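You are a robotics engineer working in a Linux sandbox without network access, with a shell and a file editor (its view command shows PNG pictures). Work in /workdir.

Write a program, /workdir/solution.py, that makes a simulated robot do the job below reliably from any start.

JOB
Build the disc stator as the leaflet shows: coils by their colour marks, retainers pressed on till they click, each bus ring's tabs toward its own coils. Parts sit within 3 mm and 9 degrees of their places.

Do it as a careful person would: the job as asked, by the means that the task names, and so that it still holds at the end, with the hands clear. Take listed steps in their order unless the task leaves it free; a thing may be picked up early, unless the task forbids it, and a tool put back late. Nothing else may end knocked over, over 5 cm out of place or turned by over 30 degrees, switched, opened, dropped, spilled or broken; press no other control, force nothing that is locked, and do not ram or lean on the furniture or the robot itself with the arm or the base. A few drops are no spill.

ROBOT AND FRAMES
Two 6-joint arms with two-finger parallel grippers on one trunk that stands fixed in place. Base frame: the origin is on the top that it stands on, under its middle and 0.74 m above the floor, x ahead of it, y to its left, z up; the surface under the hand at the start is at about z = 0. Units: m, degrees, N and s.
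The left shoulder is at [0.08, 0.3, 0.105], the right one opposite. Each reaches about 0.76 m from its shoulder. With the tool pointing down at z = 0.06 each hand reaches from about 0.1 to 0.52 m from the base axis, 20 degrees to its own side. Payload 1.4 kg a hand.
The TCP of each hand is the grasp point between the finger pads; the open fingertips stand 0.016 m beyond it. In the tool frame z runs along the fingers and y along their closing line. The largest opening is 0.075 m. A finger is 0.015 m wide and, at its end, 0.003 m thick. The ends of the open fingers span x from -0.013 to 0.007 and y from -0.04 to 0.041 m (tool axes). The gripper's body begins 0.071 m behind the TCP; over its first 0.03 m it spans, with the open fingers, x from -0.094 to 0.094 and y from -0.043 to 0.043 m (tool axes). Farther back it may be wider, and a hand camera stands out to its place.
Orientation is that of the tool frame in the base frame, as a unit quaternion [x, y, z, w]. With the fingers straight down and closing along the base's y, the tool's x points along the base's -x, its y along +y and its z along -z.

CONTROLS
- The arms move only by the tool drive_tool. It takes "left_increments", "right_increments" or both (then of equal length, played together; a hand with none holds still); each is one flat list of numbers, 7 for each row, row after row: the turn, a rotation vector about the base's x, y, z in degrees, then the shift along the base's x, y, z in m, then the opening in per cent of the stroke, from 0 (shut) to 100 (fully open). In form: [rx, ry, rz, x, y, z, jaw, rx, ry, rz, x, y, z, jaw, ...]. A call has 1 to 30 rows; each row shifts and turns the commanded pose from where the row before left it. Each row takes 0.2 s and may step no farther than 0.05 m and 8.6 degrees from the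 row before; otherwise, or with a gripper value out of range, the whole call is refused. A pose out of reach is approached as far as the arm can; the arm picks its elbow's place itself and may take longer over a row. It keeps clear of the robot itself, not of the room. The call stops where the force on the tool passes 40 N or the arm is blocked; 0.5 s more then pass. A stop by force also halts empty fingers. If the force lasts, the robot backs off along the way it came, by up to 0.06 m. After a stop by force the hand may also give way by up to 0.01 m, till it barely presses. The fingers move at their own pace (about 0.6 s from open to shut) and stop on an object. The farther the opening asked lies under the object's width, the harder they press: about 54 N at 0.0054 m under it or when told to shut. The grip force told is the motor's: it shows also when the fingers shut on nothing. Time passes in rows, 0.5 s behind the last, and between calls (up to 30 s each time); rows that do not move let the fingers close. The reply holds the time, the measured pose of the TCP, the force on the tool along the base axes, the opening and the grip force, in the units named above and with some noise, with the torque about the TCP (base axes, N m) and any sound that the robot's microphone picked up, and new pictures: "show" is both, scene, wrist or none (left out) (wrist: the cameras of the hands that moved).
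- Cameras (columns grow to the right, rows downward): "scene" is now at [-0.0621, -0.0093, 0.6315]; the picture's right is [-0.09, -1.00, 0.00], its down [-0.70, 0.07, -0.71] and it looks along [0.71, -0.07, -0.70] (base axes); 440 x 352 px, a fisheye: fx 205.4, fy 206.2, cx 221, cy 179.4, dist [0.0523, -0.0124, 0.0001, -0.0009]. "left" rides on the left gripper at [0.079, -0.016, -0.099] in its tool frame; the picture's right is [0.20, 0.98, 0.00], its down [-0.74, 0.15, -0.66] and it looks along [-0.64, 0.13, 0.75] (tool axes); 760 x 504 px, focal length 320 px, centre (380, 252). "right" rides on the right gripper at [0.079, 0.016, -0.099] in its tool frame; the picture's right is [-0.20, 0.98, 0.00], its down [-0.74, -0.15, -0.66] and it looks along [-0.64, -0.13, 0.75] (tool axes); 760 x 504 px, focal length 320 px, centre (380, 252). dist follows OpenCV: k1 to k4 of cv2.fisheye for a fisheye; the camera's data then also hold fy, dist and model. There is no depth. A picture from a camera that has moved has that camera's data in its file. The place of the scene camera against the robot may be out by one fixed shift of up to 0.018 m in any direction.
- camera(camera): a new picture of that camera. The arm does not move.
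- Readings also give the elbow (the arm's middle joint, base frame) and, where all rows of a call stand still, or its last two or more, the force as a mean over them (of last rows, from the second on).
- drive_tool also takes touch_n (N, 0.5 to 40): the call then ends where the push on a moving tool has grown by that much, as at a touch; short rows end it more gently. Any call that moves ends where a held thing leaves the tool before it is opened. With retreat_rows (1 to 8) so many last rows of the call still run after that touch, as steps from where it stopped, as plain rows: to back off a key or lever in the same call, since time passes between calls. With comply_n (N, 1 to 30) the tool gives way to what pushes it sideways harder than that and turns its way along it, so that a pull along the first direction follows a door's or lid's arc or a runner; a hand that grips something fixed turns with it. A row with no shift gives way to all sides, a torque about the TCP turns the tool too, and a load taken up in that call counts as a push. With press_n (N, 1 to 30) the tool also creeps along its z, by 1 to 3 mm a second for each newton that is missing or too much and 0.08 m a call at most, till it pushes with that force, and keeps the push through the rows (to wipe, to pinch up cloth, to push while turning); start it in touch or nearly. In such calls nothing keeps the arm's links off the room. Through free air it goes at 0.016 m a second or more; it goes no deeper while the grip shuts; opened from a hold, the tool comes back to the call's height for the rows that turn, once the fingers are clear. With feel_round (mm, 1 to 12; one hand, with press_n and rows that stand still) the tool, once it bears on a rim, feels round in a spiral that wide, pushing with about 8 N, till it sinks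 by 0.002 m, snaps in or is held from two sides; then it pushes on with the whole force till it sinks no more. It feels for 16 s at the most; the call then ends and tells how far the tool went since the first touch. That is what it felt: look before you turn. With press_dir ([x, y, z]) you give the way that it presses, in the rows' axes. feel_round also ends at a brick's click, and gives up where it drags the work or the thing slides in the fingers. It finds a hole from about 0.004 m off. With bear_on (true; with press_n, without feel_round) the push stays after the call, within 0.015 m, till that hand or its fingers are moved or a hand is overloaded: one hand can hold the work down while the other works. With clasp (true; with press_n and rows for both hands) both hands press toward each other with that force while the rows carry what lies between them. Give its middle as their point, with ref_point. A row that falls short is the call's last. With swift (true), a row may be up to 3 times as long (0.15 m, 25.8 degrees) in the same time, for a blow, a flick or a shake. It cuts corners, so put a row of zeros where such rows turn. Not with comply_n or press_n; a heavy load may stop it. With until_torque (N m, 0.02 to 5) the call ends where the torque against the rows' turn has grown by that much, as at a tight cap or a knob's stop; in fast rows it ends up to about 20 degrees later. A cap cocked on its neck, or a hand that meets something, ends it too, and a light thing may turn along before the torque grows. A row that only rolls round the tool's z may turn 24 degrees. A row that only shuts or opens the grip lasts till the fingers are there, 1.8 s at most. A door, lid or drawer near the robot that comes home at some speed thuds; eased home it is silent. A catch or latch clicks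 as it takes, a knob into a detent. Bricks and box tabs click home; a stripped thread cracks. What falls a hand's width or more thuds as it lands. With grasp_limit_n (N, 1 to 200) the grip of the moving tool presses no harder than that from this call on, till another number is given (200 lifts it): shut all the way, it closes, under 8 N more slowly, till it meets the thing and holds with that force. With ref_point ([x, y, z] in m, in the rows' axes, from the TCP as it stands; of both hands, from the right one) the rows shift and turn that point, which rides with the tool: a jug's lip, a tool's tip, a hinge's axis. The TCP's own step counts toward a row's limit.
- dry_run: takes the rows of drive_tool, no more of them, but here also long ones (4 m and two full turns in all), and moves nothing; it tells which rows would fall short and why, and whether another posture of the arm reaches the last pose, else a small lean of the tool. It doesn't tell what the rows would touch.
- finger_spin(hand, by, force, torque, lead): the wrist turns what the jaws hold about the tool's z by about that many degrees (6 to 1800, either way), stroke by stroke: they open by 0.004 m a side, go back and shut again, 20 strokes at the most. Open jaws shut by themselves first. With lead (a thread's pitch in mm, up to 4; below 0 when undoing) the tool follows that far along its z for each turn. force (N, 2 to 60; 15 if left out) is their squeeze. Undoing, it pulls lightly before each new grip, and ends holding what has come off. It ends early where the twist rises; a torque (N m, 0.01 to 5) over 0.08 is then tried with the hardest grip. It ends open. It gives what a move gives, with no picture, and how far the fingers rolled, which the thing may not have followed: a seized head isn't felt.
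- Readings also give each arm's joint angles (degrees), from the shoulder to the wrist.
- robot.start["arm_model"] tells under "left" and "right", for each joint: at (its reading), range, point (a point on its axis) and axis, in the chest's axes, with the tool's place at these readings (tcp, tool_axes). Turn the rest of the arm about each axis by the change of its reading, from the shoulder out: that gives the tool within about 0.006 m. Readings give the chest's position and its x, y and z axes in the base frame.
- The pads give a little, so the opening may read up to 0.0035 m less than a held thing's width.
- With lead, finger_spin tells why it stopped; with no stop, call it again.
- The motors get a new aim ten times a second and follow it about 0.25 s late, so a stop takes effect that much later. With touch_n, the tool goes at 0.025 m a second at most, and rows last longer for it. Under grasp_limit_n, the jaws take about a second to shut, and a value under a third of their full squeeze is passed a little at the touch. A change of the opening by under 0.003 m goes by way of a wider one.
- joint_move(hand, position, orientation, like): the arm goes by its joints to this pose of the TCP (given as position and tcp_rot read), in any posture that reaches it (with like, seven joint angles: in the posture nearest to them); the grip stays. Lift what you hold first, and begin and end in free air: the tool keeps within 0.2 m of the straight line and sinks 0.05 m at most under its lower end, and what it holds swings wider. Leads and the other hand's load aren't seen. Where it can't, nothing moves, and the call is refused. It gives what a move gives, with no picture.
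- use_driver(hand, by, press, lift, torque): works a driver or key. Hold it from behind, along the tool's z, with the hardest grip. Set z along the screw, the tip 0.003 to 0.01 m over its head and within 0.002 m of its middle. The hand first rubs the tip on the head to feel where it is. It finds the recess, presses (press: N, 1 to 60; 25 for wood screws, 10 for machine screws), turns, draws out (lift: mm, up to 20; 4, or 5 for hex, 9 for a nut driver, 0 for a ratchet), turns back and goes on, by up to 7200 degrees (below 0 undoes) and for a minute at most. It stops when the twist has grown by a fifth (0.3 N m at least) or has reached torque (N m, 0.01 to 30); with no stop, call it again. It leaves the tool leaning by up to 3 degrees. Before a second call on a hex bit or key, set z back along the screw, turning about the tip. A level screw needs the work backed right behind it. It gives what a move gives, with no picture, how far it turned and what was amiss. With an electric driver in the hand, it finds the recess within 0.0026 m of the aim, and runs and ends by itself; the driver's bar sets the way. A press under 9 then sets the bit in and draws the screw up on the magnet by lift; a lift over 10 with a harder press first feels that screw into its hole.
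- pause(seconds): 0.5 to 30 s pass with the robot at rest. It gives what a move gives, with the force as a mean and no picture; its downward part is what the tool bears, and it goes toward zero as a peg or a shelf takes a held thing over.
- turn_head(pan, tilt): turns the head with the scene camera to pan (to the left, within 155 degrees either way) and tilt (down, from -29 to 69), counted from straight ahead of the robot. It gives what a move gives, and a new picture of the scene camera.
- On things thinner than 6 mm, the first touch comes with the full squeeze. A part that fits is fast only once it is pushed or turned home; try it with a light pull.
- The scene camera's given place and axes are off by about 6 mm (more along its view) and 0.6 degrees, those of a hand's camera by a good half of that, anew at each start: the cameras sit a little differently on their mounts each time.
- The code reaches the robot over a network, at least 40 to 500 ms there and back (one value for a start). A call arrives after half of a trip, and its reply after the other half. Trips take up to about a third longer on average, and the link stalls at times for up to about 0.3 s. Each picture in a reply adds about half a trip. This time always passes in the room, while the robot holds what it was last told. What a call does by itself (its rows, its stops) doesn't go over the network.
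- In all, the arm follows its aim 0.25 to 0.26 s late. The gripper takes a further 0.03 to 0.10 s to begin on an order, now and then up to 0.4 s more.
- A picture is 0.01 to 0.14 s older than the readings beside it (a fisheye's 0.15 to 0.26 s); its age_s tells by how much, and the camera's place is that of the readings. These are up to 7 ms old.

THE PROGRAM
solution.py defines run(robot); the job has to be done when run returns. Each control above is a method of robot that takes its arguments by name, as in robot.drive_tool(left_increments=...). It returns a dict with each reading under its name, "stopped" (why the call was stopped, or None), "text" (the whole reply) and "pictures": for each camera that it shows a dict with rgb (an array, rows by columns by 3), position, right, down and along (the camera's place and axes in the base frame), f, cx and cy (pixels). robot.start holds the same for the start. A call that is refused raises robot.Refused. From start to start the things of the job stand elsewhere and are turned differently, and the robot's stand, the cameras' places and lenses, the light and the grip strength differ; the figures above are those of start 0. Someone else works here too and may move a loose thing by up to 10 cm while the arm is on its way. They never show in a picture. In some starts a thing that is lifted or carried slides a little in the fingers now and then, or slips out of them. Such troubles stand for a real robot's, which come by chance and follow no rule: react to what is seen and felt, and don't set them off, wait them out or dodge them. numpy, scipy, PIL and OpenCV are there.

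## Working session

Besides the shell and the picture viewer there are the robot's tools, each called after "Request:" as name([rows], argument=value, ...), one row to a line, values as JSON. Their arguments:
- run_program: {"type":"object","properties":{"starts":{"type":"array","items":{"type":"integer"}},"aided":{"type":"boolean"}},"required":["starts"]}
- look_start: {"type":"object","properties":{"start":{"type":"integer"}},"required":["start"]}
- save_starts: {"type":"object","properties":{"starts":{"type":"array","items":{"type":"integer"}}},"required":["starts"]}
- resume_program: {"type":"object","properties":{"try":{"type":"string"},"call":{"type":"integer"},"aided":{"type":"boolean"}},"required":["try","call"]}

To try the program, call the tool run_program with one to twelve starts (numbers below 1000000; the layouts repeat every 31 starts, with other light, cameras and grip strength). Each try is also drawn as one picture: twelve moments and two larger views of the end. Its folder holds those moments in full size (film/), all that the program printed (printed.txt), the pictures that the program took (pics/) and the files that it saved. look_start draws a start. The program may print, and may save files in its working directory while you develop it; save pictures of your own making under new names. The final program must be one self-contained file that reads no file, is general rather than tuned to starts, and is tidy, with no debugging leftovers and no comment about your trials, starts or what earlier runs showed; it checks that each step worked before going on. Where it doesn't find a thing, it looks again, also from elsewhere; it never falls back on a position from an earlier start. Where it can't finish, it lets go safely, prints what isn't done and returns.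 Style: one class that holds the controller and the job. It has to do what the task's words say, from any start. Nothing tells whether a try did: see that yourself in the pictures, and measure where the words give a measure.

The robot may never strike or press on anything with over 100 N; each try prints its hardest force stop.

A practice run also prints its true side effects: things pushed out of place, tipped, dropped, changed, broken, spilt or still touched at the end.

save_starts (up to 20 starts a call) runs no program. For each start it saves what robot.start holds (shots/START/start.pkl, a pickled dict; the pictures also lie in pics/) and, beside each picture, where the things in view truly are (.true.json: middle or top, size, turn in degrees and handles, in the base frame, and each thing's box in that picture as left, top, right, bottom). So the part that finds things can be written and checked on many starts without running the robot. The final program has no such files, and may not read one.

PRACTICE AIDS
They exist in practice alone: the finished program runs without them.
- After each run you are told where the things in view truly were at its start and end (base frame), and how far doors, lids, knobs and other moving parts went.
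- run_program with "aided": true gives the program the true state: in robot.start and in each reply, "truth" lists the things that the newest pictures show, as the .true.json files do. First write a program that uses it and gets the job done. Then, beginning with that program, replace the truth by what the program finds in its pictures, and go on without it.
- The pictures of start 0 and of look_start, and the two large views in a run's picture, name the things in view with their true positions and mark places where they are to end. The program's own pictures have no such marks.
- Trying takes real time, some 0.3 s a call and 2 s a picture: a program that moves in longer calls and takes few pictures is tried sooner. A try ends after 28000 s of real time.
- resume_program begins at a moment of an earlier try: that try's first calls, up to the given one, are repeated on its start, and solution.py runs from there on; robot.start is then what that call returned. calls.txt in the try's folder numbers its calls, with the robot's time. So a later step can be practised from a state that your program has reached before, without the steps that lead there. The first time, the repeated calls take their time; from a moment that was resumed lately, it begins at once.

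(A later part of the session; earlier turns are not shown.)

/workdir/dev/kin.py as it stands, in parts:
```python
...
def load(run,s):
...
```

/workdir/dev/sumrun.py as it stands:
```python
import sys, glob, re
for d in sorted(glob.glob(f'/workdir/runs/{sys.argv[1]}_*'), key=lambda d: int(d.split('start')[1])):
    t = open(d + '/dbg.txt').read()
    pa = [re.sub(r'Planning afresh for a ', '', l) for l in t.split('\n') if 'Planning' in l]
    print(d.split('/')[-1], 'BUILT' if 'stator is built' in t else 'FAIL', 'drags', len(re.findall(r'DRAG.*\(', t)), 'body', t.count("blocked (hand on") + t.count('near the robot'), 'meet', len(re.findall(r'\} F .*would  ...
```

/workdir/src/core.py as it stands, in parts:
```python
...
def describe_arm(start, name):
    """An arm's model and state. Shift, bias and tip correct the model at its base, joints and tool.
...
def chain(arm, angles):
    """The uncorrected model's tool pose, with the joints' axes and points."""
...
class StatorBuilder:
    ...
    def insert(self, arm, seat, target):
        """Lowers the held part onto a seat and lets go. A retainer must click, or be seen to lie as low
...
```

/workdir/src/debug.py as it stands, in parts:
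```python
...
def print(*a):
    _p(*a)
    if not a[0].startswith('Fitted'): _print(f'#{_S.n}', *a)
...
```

Request:
run_program(starts=[0,1,2,3,4,5,6,7], aided=true)

```text
start 0: the program ran to its end; ended at 763 s after 511 calls; force stops 0; side effects: none; picture: runs/037_start0/film.png
truly, at the start (base frame, m): red coil middle [0.279, 0.255, 0.016], turned -112.0 degrees; blue coil middle [0.295, 0.453, 0.016], turned -147.0 degrees; blue coil middle [0.404, 0.217, 0.016], turned -14.0 degrees; red coil middle [0.487, 0.355, 0.016], turned -97.0 degrees; yellow coil middle [0.399, 0.371, 0.016], turned -2.0 degrees; red bus ring middle [0.536, -0.26, 0.004], turned 101.0 degrees; yellow bus ring middle [0.337, -0.374, 0.004], turned 71.0 degrees; blue bus ring middle [0.193, -0.174, 0.004], turned -128.0 degrees; coil retainer middle [0.187, 0.02, 0.006], turned 146.0 degrees; coil retainer middle [0.394, -0.1, 0.006], turned -157.0 degrees; coil retainer middle [0.26, -0.099, 0.006], turned 152.0 degrees; coil retainer middle [0.383, -0.152, 0.006], turned -175.0 degrees; coil retainer middle [0.491, -0.116, 0.006], turned -172.0 degrees; coil retainer middle [0.312, -0.204, 0.006], turned -123.0 degrees; stator yoke middle [0.32, 0.08, 0.034], turned -90.0 degrees; leaflet middle [0.648, 0.08, 0.133], turned -86.0 degrees
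truly, at the end (base frame, m): red coil middle [0.321, 0.029, 0.026], turned -90.0 degrees; yellow coil middle [0.276, 0.106, 0.026], turned 150.0 degrees; blue coil middle [0.365, 0.105, 0.026], turned 30.0 degrees; blue coil middle [0.277, 0.054, 0.026], turned -150.0 degrees; red coil middle [0.321, 0.131, 0.026], turned 90.0 degrees; yellow coil middle [0.364, 0.054, 0.026], turned -30.0 degrees; red bus ring middle [0.32, 0.08, 0.041], turned -90.0 degrees; yellow bus ring middle [0.32, 0.08, 0.049], turned -30.0 degrees; blue bus ring middle [0.32, 0.08, 0.057], turned 30.0 degrees; coil retainer middle [0.32, 0.131, 0.04], turned 146.0 degrees; coil retainer middle [0.364, 0.055, 0.04], turned 99.0 degrees; coil retainer middle [0.276, 0.106, 0.04], turned -83.0 degrees; coil retainer middle [0.276, 0.055, 0.04], turned 126.0 degrees; coil retainer middle [0.364, 0.106, 0.04], turned 114.0 degrees; coil retainer middle [0.32, 0.029, 0.04], turned -67.0 degrees; stator yoke middle [0.32, 0.08, 0.034], turned -90.0 degrees
#511 The stator is built.
#511 cpu 52 real 670

start 1: the program ran to its end; ended at 825 s after 539 calls; force stops 0; side effects: none; picture: runs/037_start1/film.png
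truly, at the start (base frame, m): red coil middle [0.224, 0.243, 0.016], turned 8.0 degrees; yellow coil middle [0.302, 0.325, 0.016], turned 178.0 degrees; blue coil middle [0.373, 0.343, 0.016], turned 87.0 degrees; blue coil middle [0.403, 0.248, 0.016], turned -39.0 degrees; red coil middle [0.558, 0.39, 0.016], turned -25.0 degrees; yellow coil middle [0.414, 0.439, 0.016], turned -110.0 degrees; red bus ring middle [0.429, -0.221, 0.004], turned 72.0 degrees; yellow bus ring middle [0.295, -0.336, 0.004], turned 30.0 degrees; blue bus ring middle [0.221, -0.226, 0.004], turned -7.0 degrees; coil retainer middle [0.196, -0.064, 0.006], turned -165.0 degrees; coil retainer middle [0.255, -0.094, 0.006], turned -76.0 degrees; coil retainer middle [0.366, -0.053, 0.006], turned 152.0 degrees; coil retainer middle [0.437, -0.066, 0.006], turned 166.0 degrees; coil retainer middle [0.33, -0.124, 0.006], turned 126.0 degrees; coil retainer middle [0.487, -0.064, 0.006], turned -92.0 degrees; stator yoke middle [0.32, 0.08, 0.034], turned -90.0 degrees
truly, at the end (base frame, m): red coil middle [0.321, 0.131, 0.026], turned 90.0 degrees; yellow coil middle [0.276, 0.106, 0.026], turned 150.0 degrees; blue coil middle [0.365, 0.106, 0.026], turned 30.0 degrees; blue coil middle [0.276, 0.054, 0.026], turned -150.0 degrees; red coil middle [0.321, 0.029, 0.026], turned -90.0 degrees; yellow coil middle [0.365, 0.055, 0.026], turned -30.0 degrees; blue bus ring middle [0.32, 0.08, 0.057], turned 30.0 degrees; coil retainer middle [0.32, 0.131, 0.04], turned -164.0 degrees; coil retainer middle [0.276, 0.106, 0.04], turned -111.0 degrees; coil retainer middle [0.32, 0.029, 0.04], turned -159.0 degrees; coil retainer middle [0.364, 0.055, 0.04], turned -140.0 degrees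; coil retainer middle [0.276, 0.055, 0.04], turned 73.0 degrees; coil retainer middle [0.364, 0.106, 0.04], turned 178.0 degrees; stator yoke middle [0.32, 0.08, 0.034], turned -90.0 degrees
#159 Planning afresh for a yellow coil: it slipped out of the fingers.
#288 Planning afresh for a retainer: it is no longer as it lay.
#539 The stator is built.
#539 cpu 49 real 696

start 2: the program ran to its end; ended at 1357 s after 3012 calls; force stops 0; side effects: none; picture: runs/037_start2/film.png
truly, at the start (base frame, m): red coil middle [0.209, 0.225, 0.016], turned 170.0 degrees; yellow coil middle [0.176, 0.377, 0.016], turned 111.0 degrees; blue coil middle [0.446, 0.257, 0.016], turned -175.0 degrees; red coil middle [0.37, 0.395, 0.016], turned 55.0 degrees; yellow coil middle [0.42, 0.476, 0.016], turned 112.0 degrees; red bus ring middle [0.368, -0.269, 0.004], turned 150.0 degrees; yellow bus ring middle [0.286, -0.351, 0.004], turned 84.0 degrees; blue bus ring middle [0.13, -0.204, 0.004], turned 60.0 degrees; coil retainer middle [0.199, -0.105, 0.006], turned -12.0 degrees; coil retainer middle [0.19, -0.02, 0.006], turned 30.0 degrees; coil retainer middle [0.313, -0.062, 0.006], turned 171.0 degrees; coil retainer middle [0.224, -0.232, 0.006], turned -108.0 degrees; coil retainer middle [0.32, -0.119, 0.006], turned -33.0 degrees; coil retainer middle [0.375, -0.187, 0.006], turned 155.0 degrees; stator yoke middle [0.32, 0.08, 0.034], turned -90.0 degrees; leaflet middle [0.634, 0.094, 0.133], turned -83.0 degrees
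truly, at the end (base frame, m): red coil middle [0.32, 0.131, 0.026], turned 90.0 degrees; yellow coil middle [0.364, 0.055, 0.026], turned -30.0 degrees; blue coil middle [0.276, 0.055, 0.026], turned -150.0 degrees; blue coil middle [0.365, 0.105, 0.026], turned 30.0 degrees; red coil middle [0.32, 0.029, 0.026], turned -90.0 degrees; yellow coil middle [0.277, 0.106, 0.026], turned 150.0 degrees; red bus ring middle [0.368, -0.269, 0.004], turned 150.0 degrees; yellow bus ring middle [0.286, -0.351, 0.004], turned 84.0 degrees; blue bus ring middle [0.13, -0.204, 0.004], turned 60.0 degrees; coil retainer middle [0.199, -0.105, 0.006], turned -12.0 degrees; coil retainer middle [0.19, -0.02, 0.006], turned 30.0 degrees; coil retainer middle [0.313, -0.062, 0.006], turned 171.0 degrees; coil retainer middle [0.224, -0.232, 0.006], turned -108.0 degrees; coil retainer middle [0.32, -0.119, 0.006], turned -33.0 degrees; coil retainer middle [0.375, -0.187, 0.006], turned 155.0 degrees; stator yoke middle [0.32, 0.08, 0.034], turned -90.0 degrees
#705 Planning afresh for a retainer: the arm was held up on its way.
#777 Planning afresh for a retainer: the arm was held up on its way.
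#849 Planning afresh for a retainer: the arm was held up on its way.
#921 Planning afresh for a retainer: the arm was held up on its way.
#993 Planning afresh for a retainer: the arm was held up on its way.
#1065 Planning afresh for a retainer: the arm was held up on its way.
#1137 Planning afresh for a retainer: the arm was held up on its way.
#1209 Planning afresh for a retainer: the arm was held up on its way.
#1281 Planning afresh for a retainer: the arm was held up on its way.
#1353 Planning afresh for a retainer: the arm was held up on its way.
#1425 Planning afresh for a retainer: the arm was held up on its way.
#1497 Planning afresh for a retainer: the arm was held up on its way.
#1569 Planning afresh for a retainer: the arm was held up on its way.
#1641 Planning afresh for a retainer: the arm was held up on its way.
#1713 Planning afresh for a retainer: the arm was held up on its way.
#1785 Planning afresh for a retainer: the arm was held up on its way.
#1857 Planning afresh for a retainer: the arm was held up on its way.
#1929 Planning afresh for a retainer: the arm was held up on its way.
#2001 Planning afresh for a retainer: the arm was held up on its way.
#2073 Planning afresh for a retainer: the arm was held up on its way.
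#2145 Planning afresh for a retainer: the arm was held up on its way.
#2217 Planning afresh for a retainer: the arm was held up on its way.
#2289 Planning afresh for a retainer: the arm was held up on its way.
#2361 Planning afresh for a retainer: the arm was held up on its way.
#2433 Planning afresh for a retainer: the arm was held up on its way.
#2505 Planning afresh for a retainer: the arm was held up on its way.
#2577 Planning afresh for a retainer: the arm was held up on its way.
#2649 Planning afresh for a retainer: the arm was held up on its way.
#2721 Planning afresh for a retainer: the arm was held up on its way.
#2793 Planning afresh for a retainer: the arm was held up on its way.
#2865 Planning afresh for a retainer: the arm was held up on its way.
#2937 Planning afresh for a retainer: the arm was held up on its way.
#3009 Planning afresh for a retainer: the arm was held up on its way.
#3009 Stopped: a retainer could not be fitted.
#3012 Not fitted: retainer, retainer, retainer, retainer, retainer, retainer, red bus ring, yellow bus ring, blue bus ring.
#3012 cpu 130 real 1229

start 3: the program ran to its end; ended at 1022 s after 533 calls; force stops 0; side effects: none; picture: runs/037_start3/film.png
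truly, at the start (base frame, m): red coil middle [0.313, 0.279, 0.016], turned 73.0 degrees; yellow coil middle [0.324, 0.415, 0.016], turned -52.0 degrees; blue coil middle [0.469, 0.191, 0.016], turned 92.0 degrees; red coil middle [0.446, 0.397, 0.016], turned 50.0 degrees; yellow coil middle [0.507, 0.471, 0.016], turned -116.0 degrees; red bus ring middle [0.394, -0.226, 0.004], turned -136.0 degrees; yellow bus ring middle [0.263, -0.39, 0.004], turned -26.0 degrees; blue bus ring middle [0.175, -0.23, 0.004], turned 97.0 degrees; coil retainer middle [0.18, -0.025, 0.006], turned 5.0 degrees; coil retainer middle [0.208, -0.14, 0.006], turned 127.0 degrees; coil retainer middle [0.249, -0.013, 0.006], turned -167.0 degrees; coil retainer middle [0.34, -0.07, 0.006], turned -123.0 degrees; coil retainer middle [0.396, -0.048, 0.006], turned 176.0 degrees; coil retainer middle [0.367, -0.152, 0.006], turned 95.0 degrees; stator yoke middle [0.32, 0.13, 0.034], turned -90.0 degrees; leaflet middle [0.645, 0.195, 0.133], turned -89.0 degrees
truly, at the end (base frame, m): red coil middle [0.32, 0.181, 0.026], turned 90.0 degrees; yellow coil middle [0.276, 0.155, 0.026], turned 150.0 degrees; blue coil middle [0.276, 0.105, 0.026], turned -150.0 degrees; blue coil middle [0.364, 0.155, 0.026], turned 30.0 degrees; red coil middle [0.32, 0.079, 0.026], turned -89.0 degrees; yellow coil middle [0.364, 0.105, 0.026], turned -30.0 degrees; red bus ring middle [0.32, 0.13, 0.041], turned -91.0 degrees; yellow bus ring middle [0.32, 0.13, 0.049], turned -30.0 degrees; blue bus ring middle [0.32, 0.13, 0.057], turned -150.0 degrees; coil retainer middle [0.32, 0.181, 0.04], turned -165.0 degrees; coil retainer middle [0.32, 0.079, 0.04], turned -144.0 degrees; coil retainer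 middle [0.276, 0.156, 0.04], turned -113.0 degrees; coil retainer middle [0.276, 0.105, 0.04], turned -153.0 degrees; coil retainer middle [0.364, 0.105, 0.04], turned -62.0 degrees; coil retainer middle [0.364, 0.156, 0.04], turned -161.0 degrees; stator yoke middle [0.32, 0.13, 0.034], turned -90.0 degrees
#308 Planning afresh for a retainer: it slipped out of the fingers.
#397 Planning afresh for a retainer: the hand cannot bring it onto that seat as it is held.
#479 Planning afresh for a yellow bus ring: it slipped out of the fingers.
#533 The stator is built.
#533 cpu 53 real 793

start 4: the program ran to its end; ended at 796 s after 562 calls; force stops 0; side effects: none; picture: runs/037_start4/film.png
truly, at the start (base frame, m): red coil middle [0.312, 0.271, 0.016], turned -98.0 degrees; yellow coil middle [0.326, 0.358, 0.016], turned 45.0 degrees; blue coil middle [0.183, 0.565, 0.016], turned -128.0 degrees; blue coil middle [0.465, 0.27, 0.016], turned 9.0 degrees; red coil middle [0.445, 0.437, 0.016], turned -65.0 degrees; yellow coil middle [0.526, 0.404, 0.016], turned -103.0 degrees; red bus ring middle [0.356, -0.221, 0.004], turned 133.0 degrees; yellow bus ring middle [0.34, -0.345, 0.004], turned -22.0 degrees; blue bus ring middle [0.24, -0.258, 0.004], turned 145.0 degrees; coil retainer middle [0.151, 0.086, 0.006], turned -115.0 degrees; coil retainer middle [0.168, -0.072, 0.006], turned 144.0 degrees; coil retainer middle [0.402, -0.126, 0.006], turned -139.0 degrees; coil retainer middle [0.349, -0.144, 0.006], turned -175.0 degrees; coil retainer middle [0.469, 0.027, 0.006], turned -106.0 degrees; coil retainer middle [0.491, -0.172, 0.006], turned -170.0 degrees; stator yoke middle [0.32, 0.08, 0.034], turned -90.0 degrees
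truly, at the end (base frame, m): red coil middle [0.321, 0.029, 0.026], turned -90.0 degrees; yellow coil middle [0.276, 0.106, 0.026], turned 150.0 degrees; blue coil middle [0.365, 0.106, 0.026], turned 30.0 degrees; blue coil middle [0.276, 0.054, 0.026], turned -150.0 degrees; red coil middle [0.321, 0.131, 0.026], turned 90.0 degrees; yellow coil middle [0.364, 0.055, 0.026], turned -30.0 degrees; red bus ring middle [0.32, 0.08, 0.041], turned -90.0 degrees; blue bus ring middle [0.32, 0.08, 0.057], turned -150.0 degrees; coil retainer middle [0.32, 0.131, 0.04], turned -102.0 degrees; coil retainer middle [0.276, 0.106, 0.04], turned 143.0 degrees; coil retainer middle [0.32, 0.029, 0.04], turned 10.0 degrees; coil retainer middle [0.276, 0.055, 0.04], turned -86.0 degrees; coil retainer middle [0.364, 0.105, 0.04], turned -1.0 degrees; coil retainer middle [0.364, 0.054, 0.04], turned -128.0 degrees; stator yoke middle [0.32, 0.08, 0.034], turned -90.0 degrees
#317 Planning afresh for a retainer: there is no room for the fingers.
#422 Planning afresh for a retainer: the hand cannot bring it onto that seat as it is held.
#562 The stator is built.
#562 cpu 58 real 717

start 5: the program ran to its end; ended at 779 s after 592 calls; force stops 0; side effects: none; picture: runs/037_start5/film.png
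truly, at the start (base frame, m): red coil middle [0.287, 0.267, 0.016], turned 101.0 degrees; yellow coil middle [0.165, 0.292, 0.016], turned -55.0 degrees; blue coil middle [0.4, 0.26, 0.016], turned 68.0 degrees; red coil middle [0.483, 0.348, 0.016], turned -85.0 degrees; yellow coil middle [0.42, 0.479, 0.016], turned 3.0 degrees; red bus ring middle [0.418, -0.234, 0.004], turned -8.0 degrees; yellow bus ring middle [0.374, -0.352, 0.004], turned 46.0 degrees; blue bus ring middle [0.197, -0.261, 0.004], turned -12.0 degrees; coil retainer middle [0.222, -0.133, 0.006], turned -179.0 degrees; coil retainer middle [0.164, -0.069, 0.006], turned -150.0 degrees; coil retainer middle [0.372, -0.077, 0.006], turned -155.0 degrees; coil retainer middle [0.327, -0.225, 0.006], turned -116.0 degrees; coil retainer middle [0.446, 0.044, 0.006], turned -85.0 degrees; coil retainer middle [0.502, -0.108, 0.006], turned -122.0 degrees; stator yoke middle [0.32, 0.08, 0.034], turned -90.0 degrees; leaflet middle [0.642, 0.182, 0.133], turned -94.0 degrees
truly, at the end (base frame, m): red coil middle [0.321, 0.131, 0.026], turned 90.0 degrees; yellow coil middle [0.276, 0.106, 0.026], turned 150.0 degrees; blue coil middle [0.276, 0.054, 0.026], turned -150.0 degrees; blue coil middle [0.364, 0.105, 0.026], turned 30.0 degrees; red coil middle [0.32, 0.029, 0.026], turned -90.0 degrees; yellow coil middle [0.365, 0.055, 0.026], turned -30.0 degrees; red bus ring middle [0.32, 0.08, 0.041], turned 90.0 degrees; blue bus ring middle [0.32, 0.08, 0.057], turned 30.0 degrees; coil retainer middle [0.276, 0.106, 0.04], turned -30.0 degrees; coil retainer middle [0.32, 0.131, 0.04], turned -158.0 degrees; coil retainer middle [0.32, 0.029, 0.04], turned -155.0 degrees; coil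 retainer middle [0.276, 0.055, 0.04], turned -114.0 degrees; coil retainer middle [0.364, 0.054, 0.04], turned -178.0 degrees; stator yoke middle [0.32, 0.08, 0.034], turned -90.0 degrees
#77 Planning afresh for a red coil: it is no longer as it lay.
#133 Planning afresh for a yellow coil: it slipped out of the fingers.
#166 Planning afresh for a yellow coil: it slipped out of the fingers.
#592 The stator is built.
#592 cpu 65 real 729

start 6: the program ran to its end; ended at 949 s after 613 calls; force stops 0; side effects: none; picture: runs/037_start6/film.png
truly, at the start (base frame, m): red coil middle [0.289, 0.229, 0.016], turned -42.0 degrees; yellow coil middle [0.194, 0.348, 0.016], turned 104.0 degrees; blue coil middle [0.347, 0.316, 0.016], turned -142.0 degrees; red coil middle [0.529, 0.35, 0.016], turned 92.0 degrees; yellow coil middle [0.366, 0.42, 0.016], turned -141.0 degrees; red bus ring middle [0.319, -0.209, 0.004], turned -126.0 degrees; yellow bus ring middle [0.251, -0.352, 0.004], turned 6.0 degrees; blue bus ring middle [0.096, -0.084, 0.004], turned -155.0 degrees; coil retainer middle [0.134, 0.004, 0.006], turned -104.0 degrees; coil retainer middle [0.171, -0.101, 0.006], turned -173.0 degrees; coil retainer middle [0.244, -0.047, 0.006], turned -72.0 degrees; coil retainer middle [0.306, -0.135, 0.006], turned -62.0 degrees; coil retainer middle [0.398, 0.031, 0.006], turned -67.0 degrees; coil retainer middle [0.306, -0.058, 0.006], turned 57.0 degrees; stator yoke middle [0.27, 0.08, 0.034], turned -90.0 degrees; leaflet middle [0.592, 0.008, 0.133], turned -93.0 degrees
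truly, at the end (base frame, m): red coil middle [0.271, 0.131, 0.026], turned 90.0 degrees; yellow coil middle [0.226, 0.106, 0.026], turned 150.0 degrees; blue coil middle [0.315, 0.105, 0.026], turned 30.0 degrees; blue coil middle [0.226, 0.054, 0.026], turned -150.0 degrees; red coil middle [0.27, 0.029, 0.026], turned -89.0 degrees; yellow coil middle [0.315, 0.054, 0.026], turned -30.0 degrees; red bus ring middle [0.27, 0.08, 0.041], turned -91.0 degrees; yellow bus ring middle [0.27, 0.08, 0.049], turned -30.0 degrees; blue bus ring middle [0.27, 0.08, 0.057], turned 30.0 degrees; coil retainer middle [0.27, 0.131, 0.04], turned -107.0 degrees; coil retainer middle [0.226, 0.105, 0.04], turned -172.0 degrees; coil retainer middle [0.314, 0.054, 0.04], turned -124.0 degrees; coil retainer middle [0.226, 0.054, 0.04], turned -133.0 degrees; coil retainer middle [0.27, 0.029, 0.04], turned 156.0 degrees; coil retainer middle [0.314, 0.105, 0.04], turned -26.0 degrees; stator yoke middle [0.27, 0.08, 0.034], turned -90.0 degrees
#211 Planning afresh for a blue coil: it slipped out of the fingers.
#241 Planning afresh for a blue coil: it is no longer as it lay.
#250 Planning afresh for a blue coil: it is no longer as it lay.
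#263 Planning afresh for a blue coil: it slipped out of the fingers.
#294 Planning afresh for a blue coil: it is no longer as it lay.
#298 Planning afresh for a blue coil: it is no longer as it lay.
#613 The stator is built.
#613 cpu 103 real 830

start 7: the program ran to its end; ended at 799 s after 577 calls; force stops 0; side effects: none; picture: runs/037_start7/film.png
truly, at the start (base frame, m): red coil middle [0.362, 0.365, 0.016], turned 157.0 degrees; yellow coil middle [0.197, 0.341, 0.016], turned -24.0 degrees; blue coil middle [0.229, 0.555, 0.016], turned -32.0 degrees; blue coil middle [0.455, 0.373, 0.016], turned -41.0 degrees; yellow coil middle [0.312, 0.448, 0.016], turned -98.0 degrees; red bus ring middle [0.401, -0.163, 0.004], turned -64.0 degrees; yellow bus ring middle [0.457, -0.3, 0.004], turned -162.0 degrees; blue bus ring middle [0.111, -0.173, 0.004], turned -58.0 degrees; coil retainer middle [0.22, 0.033, 0.006], turned 116.0 degrees; coil retainer middle [0.166, -0.088, 0.006], turned -97.0 degrees; coil retainer middle [0.441, 0.061, 0.006], turned 175.0 degrees; coil retainer middle [0.296, -0.013, 0.006], turned 147.0 degrees; coil retainer middle [0.348, 0.034, 0.006], turned -169.0 degrees; coil retainer middle [0.387, -0.079, 0.006], turned -122.0 degrees; stator yoke middle [0.32, 0.18, 0.034], turned -90.0 degrees; leaflet middle [0.641, 0.168, 0.133], turned -90.0 degrees
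truly, at the end (base frame, m): red coil middle [0.32, 0.231, 0.026], turned 90.0 degrees; yellow coil middle [0.276, 0.206, 0.026], turned 150.0 degrees; blue coil middle [0.276, 0.154, 0.026], turned -150.0 degrees; blue coil middle [0.365, 0.205, 0.026], turned 30.0 degrees; red coil middle [0.321, 0.13, 0.026], turned -90.0 degrees; yellow coil middle [0.364, 0.155, 0.026], turned -30.0 degrees; red bus ring middle [0.32, 0.18, 0.041], turned 90.0 degrees; yellow bus ring middle [0.32, 0.18, 0.049], turned -30.0 degrees; blue bus ring middle [0.32, 0.18, 0.057], turned -151.0 degrees; coil retainer middle [0.32, 0.231, 0.04], turned -63.0 degrees; coil retainer middle [0.32, 0.129, 0.04], turned -95.0 degrees; coil retainer middle [0.364, 0.155, 0.04], turned 174.0 degrees; coil retainer middle [0.276, 0.155, 0.04], turned 85.0 degrees; coil retainer middle [0.276, 0.206, 0.04], turned -115.0 degrees; coil retainer middle [0.364, 0.206, 0.04], turned -150.0 degrees; stator yoke middle [0.32, 0.18, 0.034], turned -90.0 degrees
#577 The stator is built.
#577 cpu 57 real 713
```

```bash
cd /workdir; python3 dev/sumrun.py 037 | cut -c1-500; for s in 0 1 2 3 4 5 6 7; do echo "=== $s";  sed -n '/CORNERED/,/^#/p' runs/037_start$s/dbg.txt | awk '$NF<125 && /\] r/' ; grep -h "ERR [a-z]\|DRAG\|press_n" runs/037_start$s/dbg.txt | head -8 | cut -c1-230; done
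```

```text
037_start0 BUILT drags 0 body 0 meet 0 []
037_start1 BUILT drags 0 body 0 meet 0 ['yellow coil: it slipped out of the fingers.', 'retainer: it is no longer as it lay.']
037_start2 FAIL drags 0 body 0 meet 109 ['yellow coil: it slipped out of the fingers.', 'retainer: it is no longer as it lay.', 'retainer: it is no longer as it lay.', 'retainer: the arm was held up on its way.', 'retainer: the arm was held up on its way.', 'retainer: the arm was held up on its way.', 'retainer: the arm was held up on its way.', 'retainer: the arm was held up on its way.', 'retainer: the arm was held up on its way.', 'retainer: the arm was held up on its way.', 'retainer: the ar
037_start3 BUILT drags 0 body 0 meet 0 ['retainer: it slipped out of the fingers.', 'retainer: the hand cannot bring it onto that seat as it is held.', 'yellow bus ring: it slipped out of the fingers.']
037_start4 BUILT drags 0 body 0 meet 0 ['retainer: there is no room for the fingers.', 'retainer: the hand cannot bring it onto that seat as it is held.']
037_start5 BUILT drags 0 body 0 meet 0 ['red coil: it is no longer as it lay.', 'yellow coil: it slipped out of the fingers.', 'yellow coil: it slipped out of the fingers.']
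037_start6 BUILT drags 0 body 0 meet 0 ['blue coil: it slipped out of the fingers.', 'blue coil: it is no longer as it lay.', 'blue coil: it is no longer as it lay.', 'blue coil: it slipped out of the fingers.', 'blue coil: it is no longer as it lay.', 'blue coil: it is no longer as it lay.']
037_start7 BUILT drags 0 body 0 meet 0 []
=== 0
=== 1
=== 2
=== 3
=== 4
=== 5
    yellow coil[163.3 290.8  13.7 -54.5   0.4] r 104 
    blue coil[154.6 369.3  13.4 -47.9   0.7] r 117 
=== 6
=== 7
```

```bash
cd /workdir; grep -n "Fitted\|Planning" runs/037_start2/dbg.txt | head -14; awk '/Fitted a blue coil/{n++} n>=2' runs/037_start2/dbg.txt | head -70 | cut -c1-270; echo; grep -c PUSH runs/037_*/dbg.txt; sed -n '/^leaflet/,/CORNERED/p' runs/037_start0/dbg.txt | grep -v "^    " | head -30 | cut -c1-220
```

```text
82:Fitted a red coil.
105:Fitted a red coil.
122:Fitted a yellow coil.
130:Planning afresh for a yellow coil: it slipped out of the fingers.
147:Fitted a yellow coil.
187:Fitted a blue coil.
205:Fitted a blue coil.
231:Planning afresh for a retainer: it is no longer as it lay.
284:Planning afresh for a retainer: it is no longer as it lay.
339:Planning afresh for a retainer: the arm was held up on its way.
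346:Planning afresh for a retainer: the arm was held up on its way.
353:Planning afresh for a retainer: the arm was held up on its way.
427:Planning afresh for a retainer: the arm was held up on its way.
501:Planning afresh for a retainer: the arm was held up on its way.
Fitted a blue coil.
survey
  #259 look [ 130.4 -209.    12.     0.     0. ] 0 None
    #262 notice cpu 0.5 +blue bus ring[ 139.2 -203.5   13.3   59.6    1.1]
  #262 look [ 230.2 -235.7   12.     0.     0. ] 0 None
    #266 notice cpu 0.3 +retainer[ 233.4 -235.3    6.4   -0.2    0.5]
  #266 look [  79.7 -426.1   12.     0.     0. ] 0 None
    #269 notice cpu 0.8 -blue bus ring[ 139.2 -203.5   13.3   59.6    1.1] -retainer[ 233.4 -235.3    6.4   -0.2    0.5]
  #269 look [ 272.1 -566.5   12.     0.     0. ] 0 None
leaflet [550.6  86.7   0.    6.3   0. ] 
    unknown thing[639.4 319.2  16.    0.    0. ] 
    retainer[ 333.3 -121.6    9.2   -0.8    1.3] 
    retainer[326.8 -64.7   7.7   5.3   1.2] 
    retainer[200.6 -22.3   2.9  -0.7   0.3] 
    red bus ring[ 378.  -272.1    3.1  150.2    0.8] 
    yellow bus ring[ 295.2 -353.3    5.7   84.4    0.5] 
    retainer[ 209.3 -107.2    3.9   -0.5    0.6] 
    retainer[ 386.5 -189.3    2.9    0.1    0.6]
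#272 look [639.4 319.2  16.    0.    0. ] 0 retainer
  #276 notice cpu 0.0 -unknown thing[639.4 319.2  16.    0.    0. ]
#276 look [328.5  80.5   0.7  89.3   0.1] 0 retainer
#279 look [639.4 319.2  16.    0.    0. ] 80 retainer
#282 look [328.5  80.5   0.7  89.3   0.1] 80 retainer
  #285 notice cpu 2.6 +retainer[251.7  74.8  32.9 -19.5  85.9]
#289 t=440.6 choose left retainer [251.7  74.8  32.9 -19.5  85.9] pitch 36 w 0.028 cost 28.1 cpu 0.5
    #291 notice cpu 1.4 -retainer[251.7  74.8  32.9 -19.5  85.9]
Planning afresh for a retainer: it is no longer as it lay.
#291 look [251.7  74.8  32.9 -19.5  85.9] 0 retainer
  #294 notice cpu 1.4 +blue bus ring[ 137.6 -204.1    6.    59.     0.8]
survey
  #296 look [ 230.2 -235.7   12.     0.     0. ] 0 None
    #299 notice cpu 0.4 +retainer[ 233.8 -235.1    6.1    0.1    0.6]
  #299 look [  81.  -426.9   12.     0.     0. ] 0 None
    #302 notice cpu 0.7 -blue bus ring[ 137.6 -204.1    6.    59.     0.8] -retainer[ 233.8 -235.1    6.1    0.1    0.6]
  #302 look [ 270.5 -566.5   12.     0.     0. ] 0 None
    #305 notice cpu 1.2 +unknown thing[ 457.7 -583.8   16.     0.     0. ] +unknown thing[ 392.9 -577.9   16.     0.     0. ]
leaflet [551.4  87.7   0.    6.8   0. ] 
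    retainer[ 330.1 -120.     6.1   -0.7    0.2] 
    red bus ring[ 378.9 -271.8    2.5  150.4    0.6] 
    yellow bus ring[ 295.3 -353.     5.8   84.4    0.6] 
    retainer[ 387.2 -188.8    2.5    0.4    0.8] 
    retainer[ 209.4 -107.2    4.4    0.     0.4] 
    retainer[322.5 -65.2   3.9   4.4   1.9] 
    retainer[200.6 -22.4   3.5   1.3   0.2] 
    unknown thing[ 457.7 -583.8   16.     0.     0. ] 
    unknown thing[ 392.9 -577.9   16.     0.     0. ]
#305 look [ 457.7 -583.8   16.     0.     0. ] 0 retainer
  #308 notice cpu 0.0 -unknown thing[ 457.7 -583.8   16.     0.     0. ] -unknown thing[ 392.9 -577.9   16.     0.     0. ]
#308 look [ 392.9 -577.9   16.     0.     0. ] 0 retainer
  #311 notice cpu 0.8 +unknown thing[ 530.1 -642.9   16.     0.     0. ]
#311 look [330.8  80.7   0.7  89.5   0.3] 0 retainer
#315 look [251.7  74.8  32.9 -19.5  85.9] 0 retainer
  #318 notice cpu 0.5 +blue bus ring[ 136.5 -204.4    5.5   58.5    0.9]
#318 look [ 457.7 -583.8   16.     0.     0. ] 80 retainer
  #322 notice cpu 1.3 +unknown thing[ 567.1 -767.    16.     0.     0. ]
#322 look [ 392.9 -577.9   16.     0.     0. ] 80 retainer
  #325 notice cpu 1.3 -unknown thing[ 513.1 -644.1   16.     0.     0. ] -unknown thing[ 567.1 -767.    16.     0.     0. ] +unknown thing[ 550.9 -726.9   16.     0.     0. ] +unknown thing[ 567.6 -790.5   16.     0.     0. ]
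#325 look [330.8  80.7   0.7  89.5   0.3] 80 retainer
#329 look [251.7  74.8  32.9 -19.5  85.9] 80 retainer
#332 look [ 457.7 -583.8   16.     0.     0. ] -80 retainer
  #336 notice cpu 0.6 -unknown thing[ 550.9 -726.9   16.     0.     0. ] +unknown thing[ 601.  -614.3   16.     0.     0. ]
#336 look [ 392.9 -577.9   16.     0.     0. ] -80 retainer
  #339 notice cpu 0.0 -unknown thing[ 601.  -614.3   16.     0.     0. ]
#339 look [330.8  80.7   0.7  89.5   0.3] -80 retainer
  #343 notice cpu 2.0
#343 look [251.7  74.8  32.9 -19.5  85.9] -80 retainer
#346 look [289.7 492.8   0.   40.    0. ] 0 retainer
#349 look [ 289.7 -492.8    0.   -40.     0. ] 0 retainer
  #353 notice cpu 0.6 +unknown thing[ 404.2 -588.4   16.     0.     0. ]
#353 look [359.9 300.    0.    0.    0. ] 0 retainer

runs/037_start0/dbg.txt:0
runs/037_start1/dbg.txt:0
runs/037_start2/dbg.txt:0
runs/037_start3/dbg.txt:0
runs/037_start4/dbg.txt:0
runs/037_start5/dbg.txt:0
runs/037_start6/dbg.txt:0
runs/037_start7/dbg.txt:0
leaflet [557.6  66.7   0.    4.4   0. ] 
CORNERED 
```

```bash
cd /workdir; sed -n 270,360p runs/037_start2/dbg.txt | grep -v "^    [a-z]" | cut -c1-290
```

```text
#343 look [251.7  74.8  32.9 -19.5  85.9] -80 retainer
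#346 look [289.7 492.8   0.   40.    0. ] 0 retainer
#349 look [ 289.7 -492.8    0.   -40.     0. ] 0 retainer
  #353 notice cpu 0.6 +unknown thing[ 404.2 -588.4   16.     0.     0. ]
#353 look [359.9 300.    0.    0.    0. ] 0 retainer
#357 look [ 359.9 -300.     0.     0.     0. ] 0 retainer
  #361 notice cpu 0.2 -unknown thing[ 404.2 -588.4   16.     0.     0. ]
#361 look [137.5 589.8   0.   75.    0. ] 0 retainer
  #365 notice cpu 1.2 +unknown thing[ 95.  750.4  16.    0.    0. ]
#365 look [ 137.5 -589.8    0.   -75.     0. ] 0 retainer
#369 look [289.7 107.2   0.  -40.    0. ] 0 retainer
  #373 notice cpu 1.3 +retainer[245.2  89.3  32.1 -13.1  89.8]
#375 t=574.9 choose left retainer [245.2  89.3  32.1 -13.1  89.8] pitch -0 w 0.028 cost 56.3 cpu 0.5
    #377 notice cpu 2.2 -retainer[245.2  89.3  32.1 -13.1  89.8]
Planning afresh for a retainer: it is no longer as it lay.
#377 look [245.2  89.3  32.1 -13.1  89.8] 0 retainer
survey
  #382 look [ 230.2 -235.7   12.     0.     0. ] 0 None
    #385 notice cpu 1.0 +retainer[ 232.  -235.6   10.3   -5.4    0.8]
  #385 look [  80.1 -424.9   12.     0.     0. ] 0 None
    #388 notice cpu 0.6 -blue bus ring[ 134.8 -204.4    4.3   58.6    0.5] -retainer[ 232.  -235.6   10.3   -5.4    0.8]
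  #388 look [ 269.1 -566.2   12.     0.     0. ] 0 None
leaflet [549.3  84.7   0.    6.1   0. ] 
#391 look [ 567.6 -790.5   16.     0.     0. ] 0 retainer
  #394 notice cpu 0.0 -unknown thing[ 567.6 -790.5   16.     0.     0. ]
#394 look [ 95.  750.4  16.    0.    0. ] 0 retainer
  #398 notice cpu 0.0 -unknown thing[ 95.  750.4  16.    0.    0. ]
#398 look [329.6  80.    0.2  89.2   0.2] 0 retainer
#401 look [245.2  89.3  32.1 -13.1  89.8] 0 retainer
  #404 notice cpu 0.4 +blue bus ring[ 135.6 -203.1    5.5   58.3    0.5]
#404 look [ 567.6 -790.5   16.     0.     0. ] 80 retainer
#408 look [ 95.  750.4  16.    0.    0. ] 80 retainer
  #412 notice cpu 0.9 +unknown thing[168.5 776.   16.    0.    0. ]
#412 look [329.6  80.    0.2  89.2   0.2] 80 retainer
#415 look [245.2  89.3  32.1 -13.1  89.8] 80 retainer
#418 look [ 567.6 -790.5   16.     0.     0. ] -80 retainer
#422 look [ 95.  750.4  16.    0.    0. ] -80 retainer
  #426 notice cpu 0.0 -unknown thing[168.5 776.   16.    0.    0. ]
#426 look [329.6  80.    0.2  89.2   0.2] -80 retainer
#429 look [245.2  89.3  32.1 -13.1  89.8] -80 retainer
#432 look [289.7 492.8   0.   40.    0. ] 0 retainer
#435 look [ 289.7 -492.8    0.   -40.     0. ] 0 retainer
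  #439 notice cpu 0.6 +unknown thing[ 410.1 -591.4   16.     0.     0. ]
#439 look [359.9 300.    0.    0.    0. ] 0 retainer
#443 look [ 359.9 -300.     0.     0.     0. ] 0 retainer
  #447 notice cpu 0.2 -unknown thing[ 410.1 -591.4   16.     0.     0. ]
#447 look [137.5 589.8   0.   75.    0. ] 0 retainer
  #451 notice cpu 1.0 +unknown thing[ 93.9 750.2  16.    0.    0. ]
#451 look [ 137.5 -589.8    0.   -75.     0. ] 0 retainer
#455 look [289.7 107.2   0.  -40.    0. ] 0 retainer
#459 look [ 289.7 -107.2    0.    40.     0. ] 0 retainer
#463 look [112.    4.6   0.  -80.    0. ] 0 retainer
#467 look [112.   -4.6   0.   80.    0. ] 0 retainer
#470 look [404.6 589.3   0.   40.    0. ] 0 retainer
#471 DRY left hand would fall short: row 3 (row 3: the arm would meet the robot's body; short by 0.016 m and 2.0 degrees; another posture of the arm reaches the last pose)
#472 DRY left hand would fall short: row 3 (row 3: the arm would meet the robot's body; short by 0.013 m and 2.0 degrees; another posture of the arm reaches the last pose)
#473 DRY left hand would fall short: row 3 (row 3: the arm would meet the robot's body; short by 0.015 m and 2.0 degrees; another posture of the arm reaches the last pose)
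#475 {} F [-2.0, -1.4, 0.8] z 0.1126 w 0.075 the left forearm leant on something, up to 27 N | stops so far: 1 | stopped in row 4 (left hand): the arm was blocked (forearm on the robot's body); the commanded pose is now the measured one
#476 look [ 404.6 -589.3    0.   -40.     0. ] 0 retainer
#477 {} F [-3.6, 1.7, -0.2] z 0.113 w 0.075 the left forearm leant on something, up to 38 N | hardest press of base, trunk or arm so far: 36 N | stops so far: 2 | stopped in row 3 (left hand): the arm was blocked (forearm on the robot's body); the commanded pose is now the 
Planning afresh for a retainer: the arm was held up on its way.
#477 look [245.2  89.3  32.1 -13.1  89.8] 0 retainer
#478 DRY left hand would fall short: row 2, 3 (row 2: the arm would meet the robot's body; short by 0.023 m and 3.0 degrees; another posture of the arm reaches the last pose)
#479 DRY left hand would fall short: row 2 (row 2: the arm would meet the robot's body; short by 0.026 m and 2.0 degrees; another posture of the arm reaches the last pose)
#481 {} F [-3.2, 0.5, 1.9] z 0.115 w 0.075 the left forearm leant on something, up to 40 N | hardest press of base, trunk or arm so far: 38 N | stops so far: 3 | stopped in row 2 (left hand): the arm was blocked (forearm on the robot's body); the commanded pose is now the 
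survey
  #483 {} F [-3.3, 2.2, 0.2] z 0.1153 w 0.075 the left forearm leant on something, up to 41 N | hardest press of base, trunk or arm so far: 40 N | stops so far: 4 | stopped in row 3 (left hand): the arm was blocked (forearm on the robot's body); the commanded pose is now the 
Planning afresh for a retainer: the arm was held up on its way.
#483 look [245.2  89.3  32.1 -13.1  89.8] 0 retainer
#484 DRY left hand would fall short: row 2, 3 (row 2: the arm would meet the robot's body; short by 0.027 m and 3.0 degrees; another posture of the arm reaches the last pose)
#485 DRY left hand would fall short: row 2 (row 2: the arm would meet the robot's body; short by 0.024 m and 2.0 degrees; another posture of the arm reaches the last pose)
#487 {} F [-2.3, 1.5, 1.1] z 0.1182 w 0.075 the left forearm leant on something, up to 40 N | hardest press of base, trunk or arm so far: 40 N | stops so far: 5 | stopped in row 2 (left hand): the arm was blocked (forearm on the robot's body); the commanded pose is now the 
survey
  #489 {} F [-1.9, 2.7, -0.2] z 0.1222 w 0.075 left hand out of reach, approached as far as the arm can: row 2 (row 2: the arm would meet the robot's body; short by 0.018 m and 3.0 degrees) | the left forearm leant on something, up to 46 N | hardest press of base, trunk or arm
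Planning afresh for a retainer: the arm was held up on its way.
#489 look [245.2  89.3  32.1 -13.1  89.8] 0 retainer
#490 DRY left hand would fall short: row 1, 2, 3 (row 1: the arm would meet the robot's body; short by 0.005 m and 0.0 degrees; another posture of the arm reaches the last pose)
#491 DRY left hand would fall short: row 1, 2, 3 (row 1: the arm would meet the robot's body; short by 0.005 m and 0.0 degrees; another posture of the arm reaches the last pose)
#492 DRY left hand would fall short: row 1, 2, 3 (row 1: the arm would meet the robot's body; short by 0.005 m and 0.0 degrees; another posture of the arm reaches the last pose)
#493 DRY left hand would fall short: row 1, 2 (row 1: the arm would meet the robot's body; short by 0.005 m and 0.0 degrees; another posture of the arm reaches the last pose)
#494 DRY left hand would fall short: row 1, 2 (row 1: the arm would meet the robot's body; short by 0.005 m and 0.0 degrees; another posture of the arm reaches the last pose)
#495 DRY left hand would fall short: row 1 (row 1: the arm would meet the robot's body; short by 0.005 m and 0.0 degrees; another posture of the arm reaches the last pose)
```

```bash
cd /workdir; python3 dev/show.py 037_start2 0 269 285 302 305 2>&1 | tail -4
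```

```text
269 []
285 [('yoke', 0.97, 123), ('retainer', 0.48, 46), ('retainer', 0.54, 58), ('retainer', 0.63, 49), ('retainer', 0.77, 10), ('retainer', 0.79, 11), ('retainer', 0.71, 17)]
302 []
305 []
```

View /workdir/view/a.png

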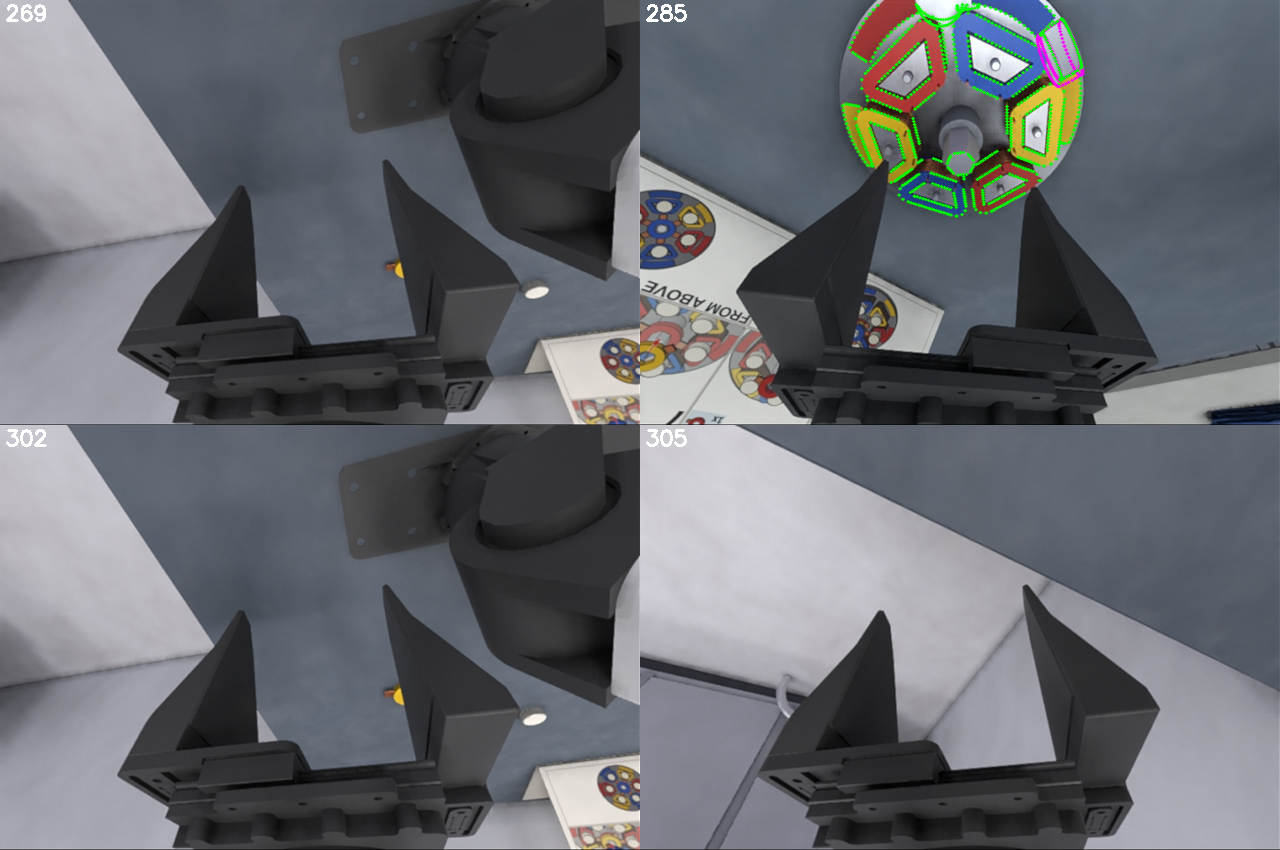

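```bash
cd /workdir; sed -n 460,478p runs/037_start2/calls.txt | cut -c1-260; python3 - <<'E'
import sys; sys.path.insert(0,'/workdir/src')
from core import *
import pickle
np.set_printoptions(suppress=True,precision=1,linewidth=200)
L=pickle.load(open('/workdir/runs/037_start2/log.pkl','rb'))
start = pickle.load(open('/workdir/shots/2/start.pkl', 'rb'))
arms = {n: describe_arm(start, n) for n in ('left', 'right')}
for e in L:
    if 455<e['n']<490:
        P,ax,pts=chain(arms[e['hand']],e['angles'])
        print(e['n'],e['hand'],np.degrees(e['angles']),e['tool'][:3,3]*1e3, pts[2:]*1e3)
E
```

```text
460 712.0 s drive_tool
461 712.2 s dry_run
462 715.7 s drive_tool
463 715.9 s camera
464 719.8 s drive_tool
465 720.0 s dry_run
466 724.0 s drive_tool
467 724.2 s camera
468 724.9 s dry_run
469 726.2 s drive_tool
470 726.4 s camera
471 726.8 s dry_run
472 727.0 s dry_run
473 727.2 s dry_run
474 727.5 s dry_run
475 729.0 s drive_tool
476 729.2 s camera
477 730.5 s drive_tool
478 730.6 s dry_run
459 left [38.2 18.5 87.  80.9 89.  -2.6] [288.  107.8 110.2] [[141.6 235.8 355.2]
 [339.9  80.  347.3]
 [364.2  60.9 269.3]
 [329.9  87.1 238.7]]
463 right [42.2 13.1 92.9 72.2 90.2  6.1] [ 288.3 -103.8  110.8] [[ 119.  -246.5  362.1]
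 [ 305.7  -77.3  352.4]
 [ 336.8  -49.1  279.7]
 [ 308.5  -74.9  243.2]]
467 left [126.3 -20.1 123.9  81.3 101.2  85.3] [-72.9 158.7 110.3] [[101.8 357.  352.8]
 [-47.7 153.7 352.9]
 [-67.1 127.3 275.6]
 [-36.5 157.4 244.6]]
470 left [125.  -18.5 123.   80.6 101.5  83.6] [-71.8 151.  109.3] [[ 96.5 352.3 355.3]
 [-48.2 145.6 351.9]
 [-66.9 118.9 274.6]
 [-36.8 149.5 243.7]]
476 left [113.2 -13.7 118.8  80.  100.9  77.1] [-46.  115.5 113.3] [[ 76.6 339.1 361.4]
 [-22.5 107.2 355.8]
 [-35.4  77.1 278.6]
 [-12.7 113.3 247.5]]
482 left [113.  -13.4 118.2  81.7 100.8  74.1] [-42.6 121.7 115.1] [[ 76.  338.  361.7]
 [-22.4 105.7 357.2]
 [-34.5  77.3 279.2]
 [-11.6 114.4 249.2]]
488 left [113.  -13.  117.5  83.5 100.7  71.6] [-39.7 127.2 117.5] [[ 75.2 336.2 362.2]
 [-23.1 103.9 359.1]
 [-34.4  77.4 280.3]
 [-11.2 115.2 251.4]]
```

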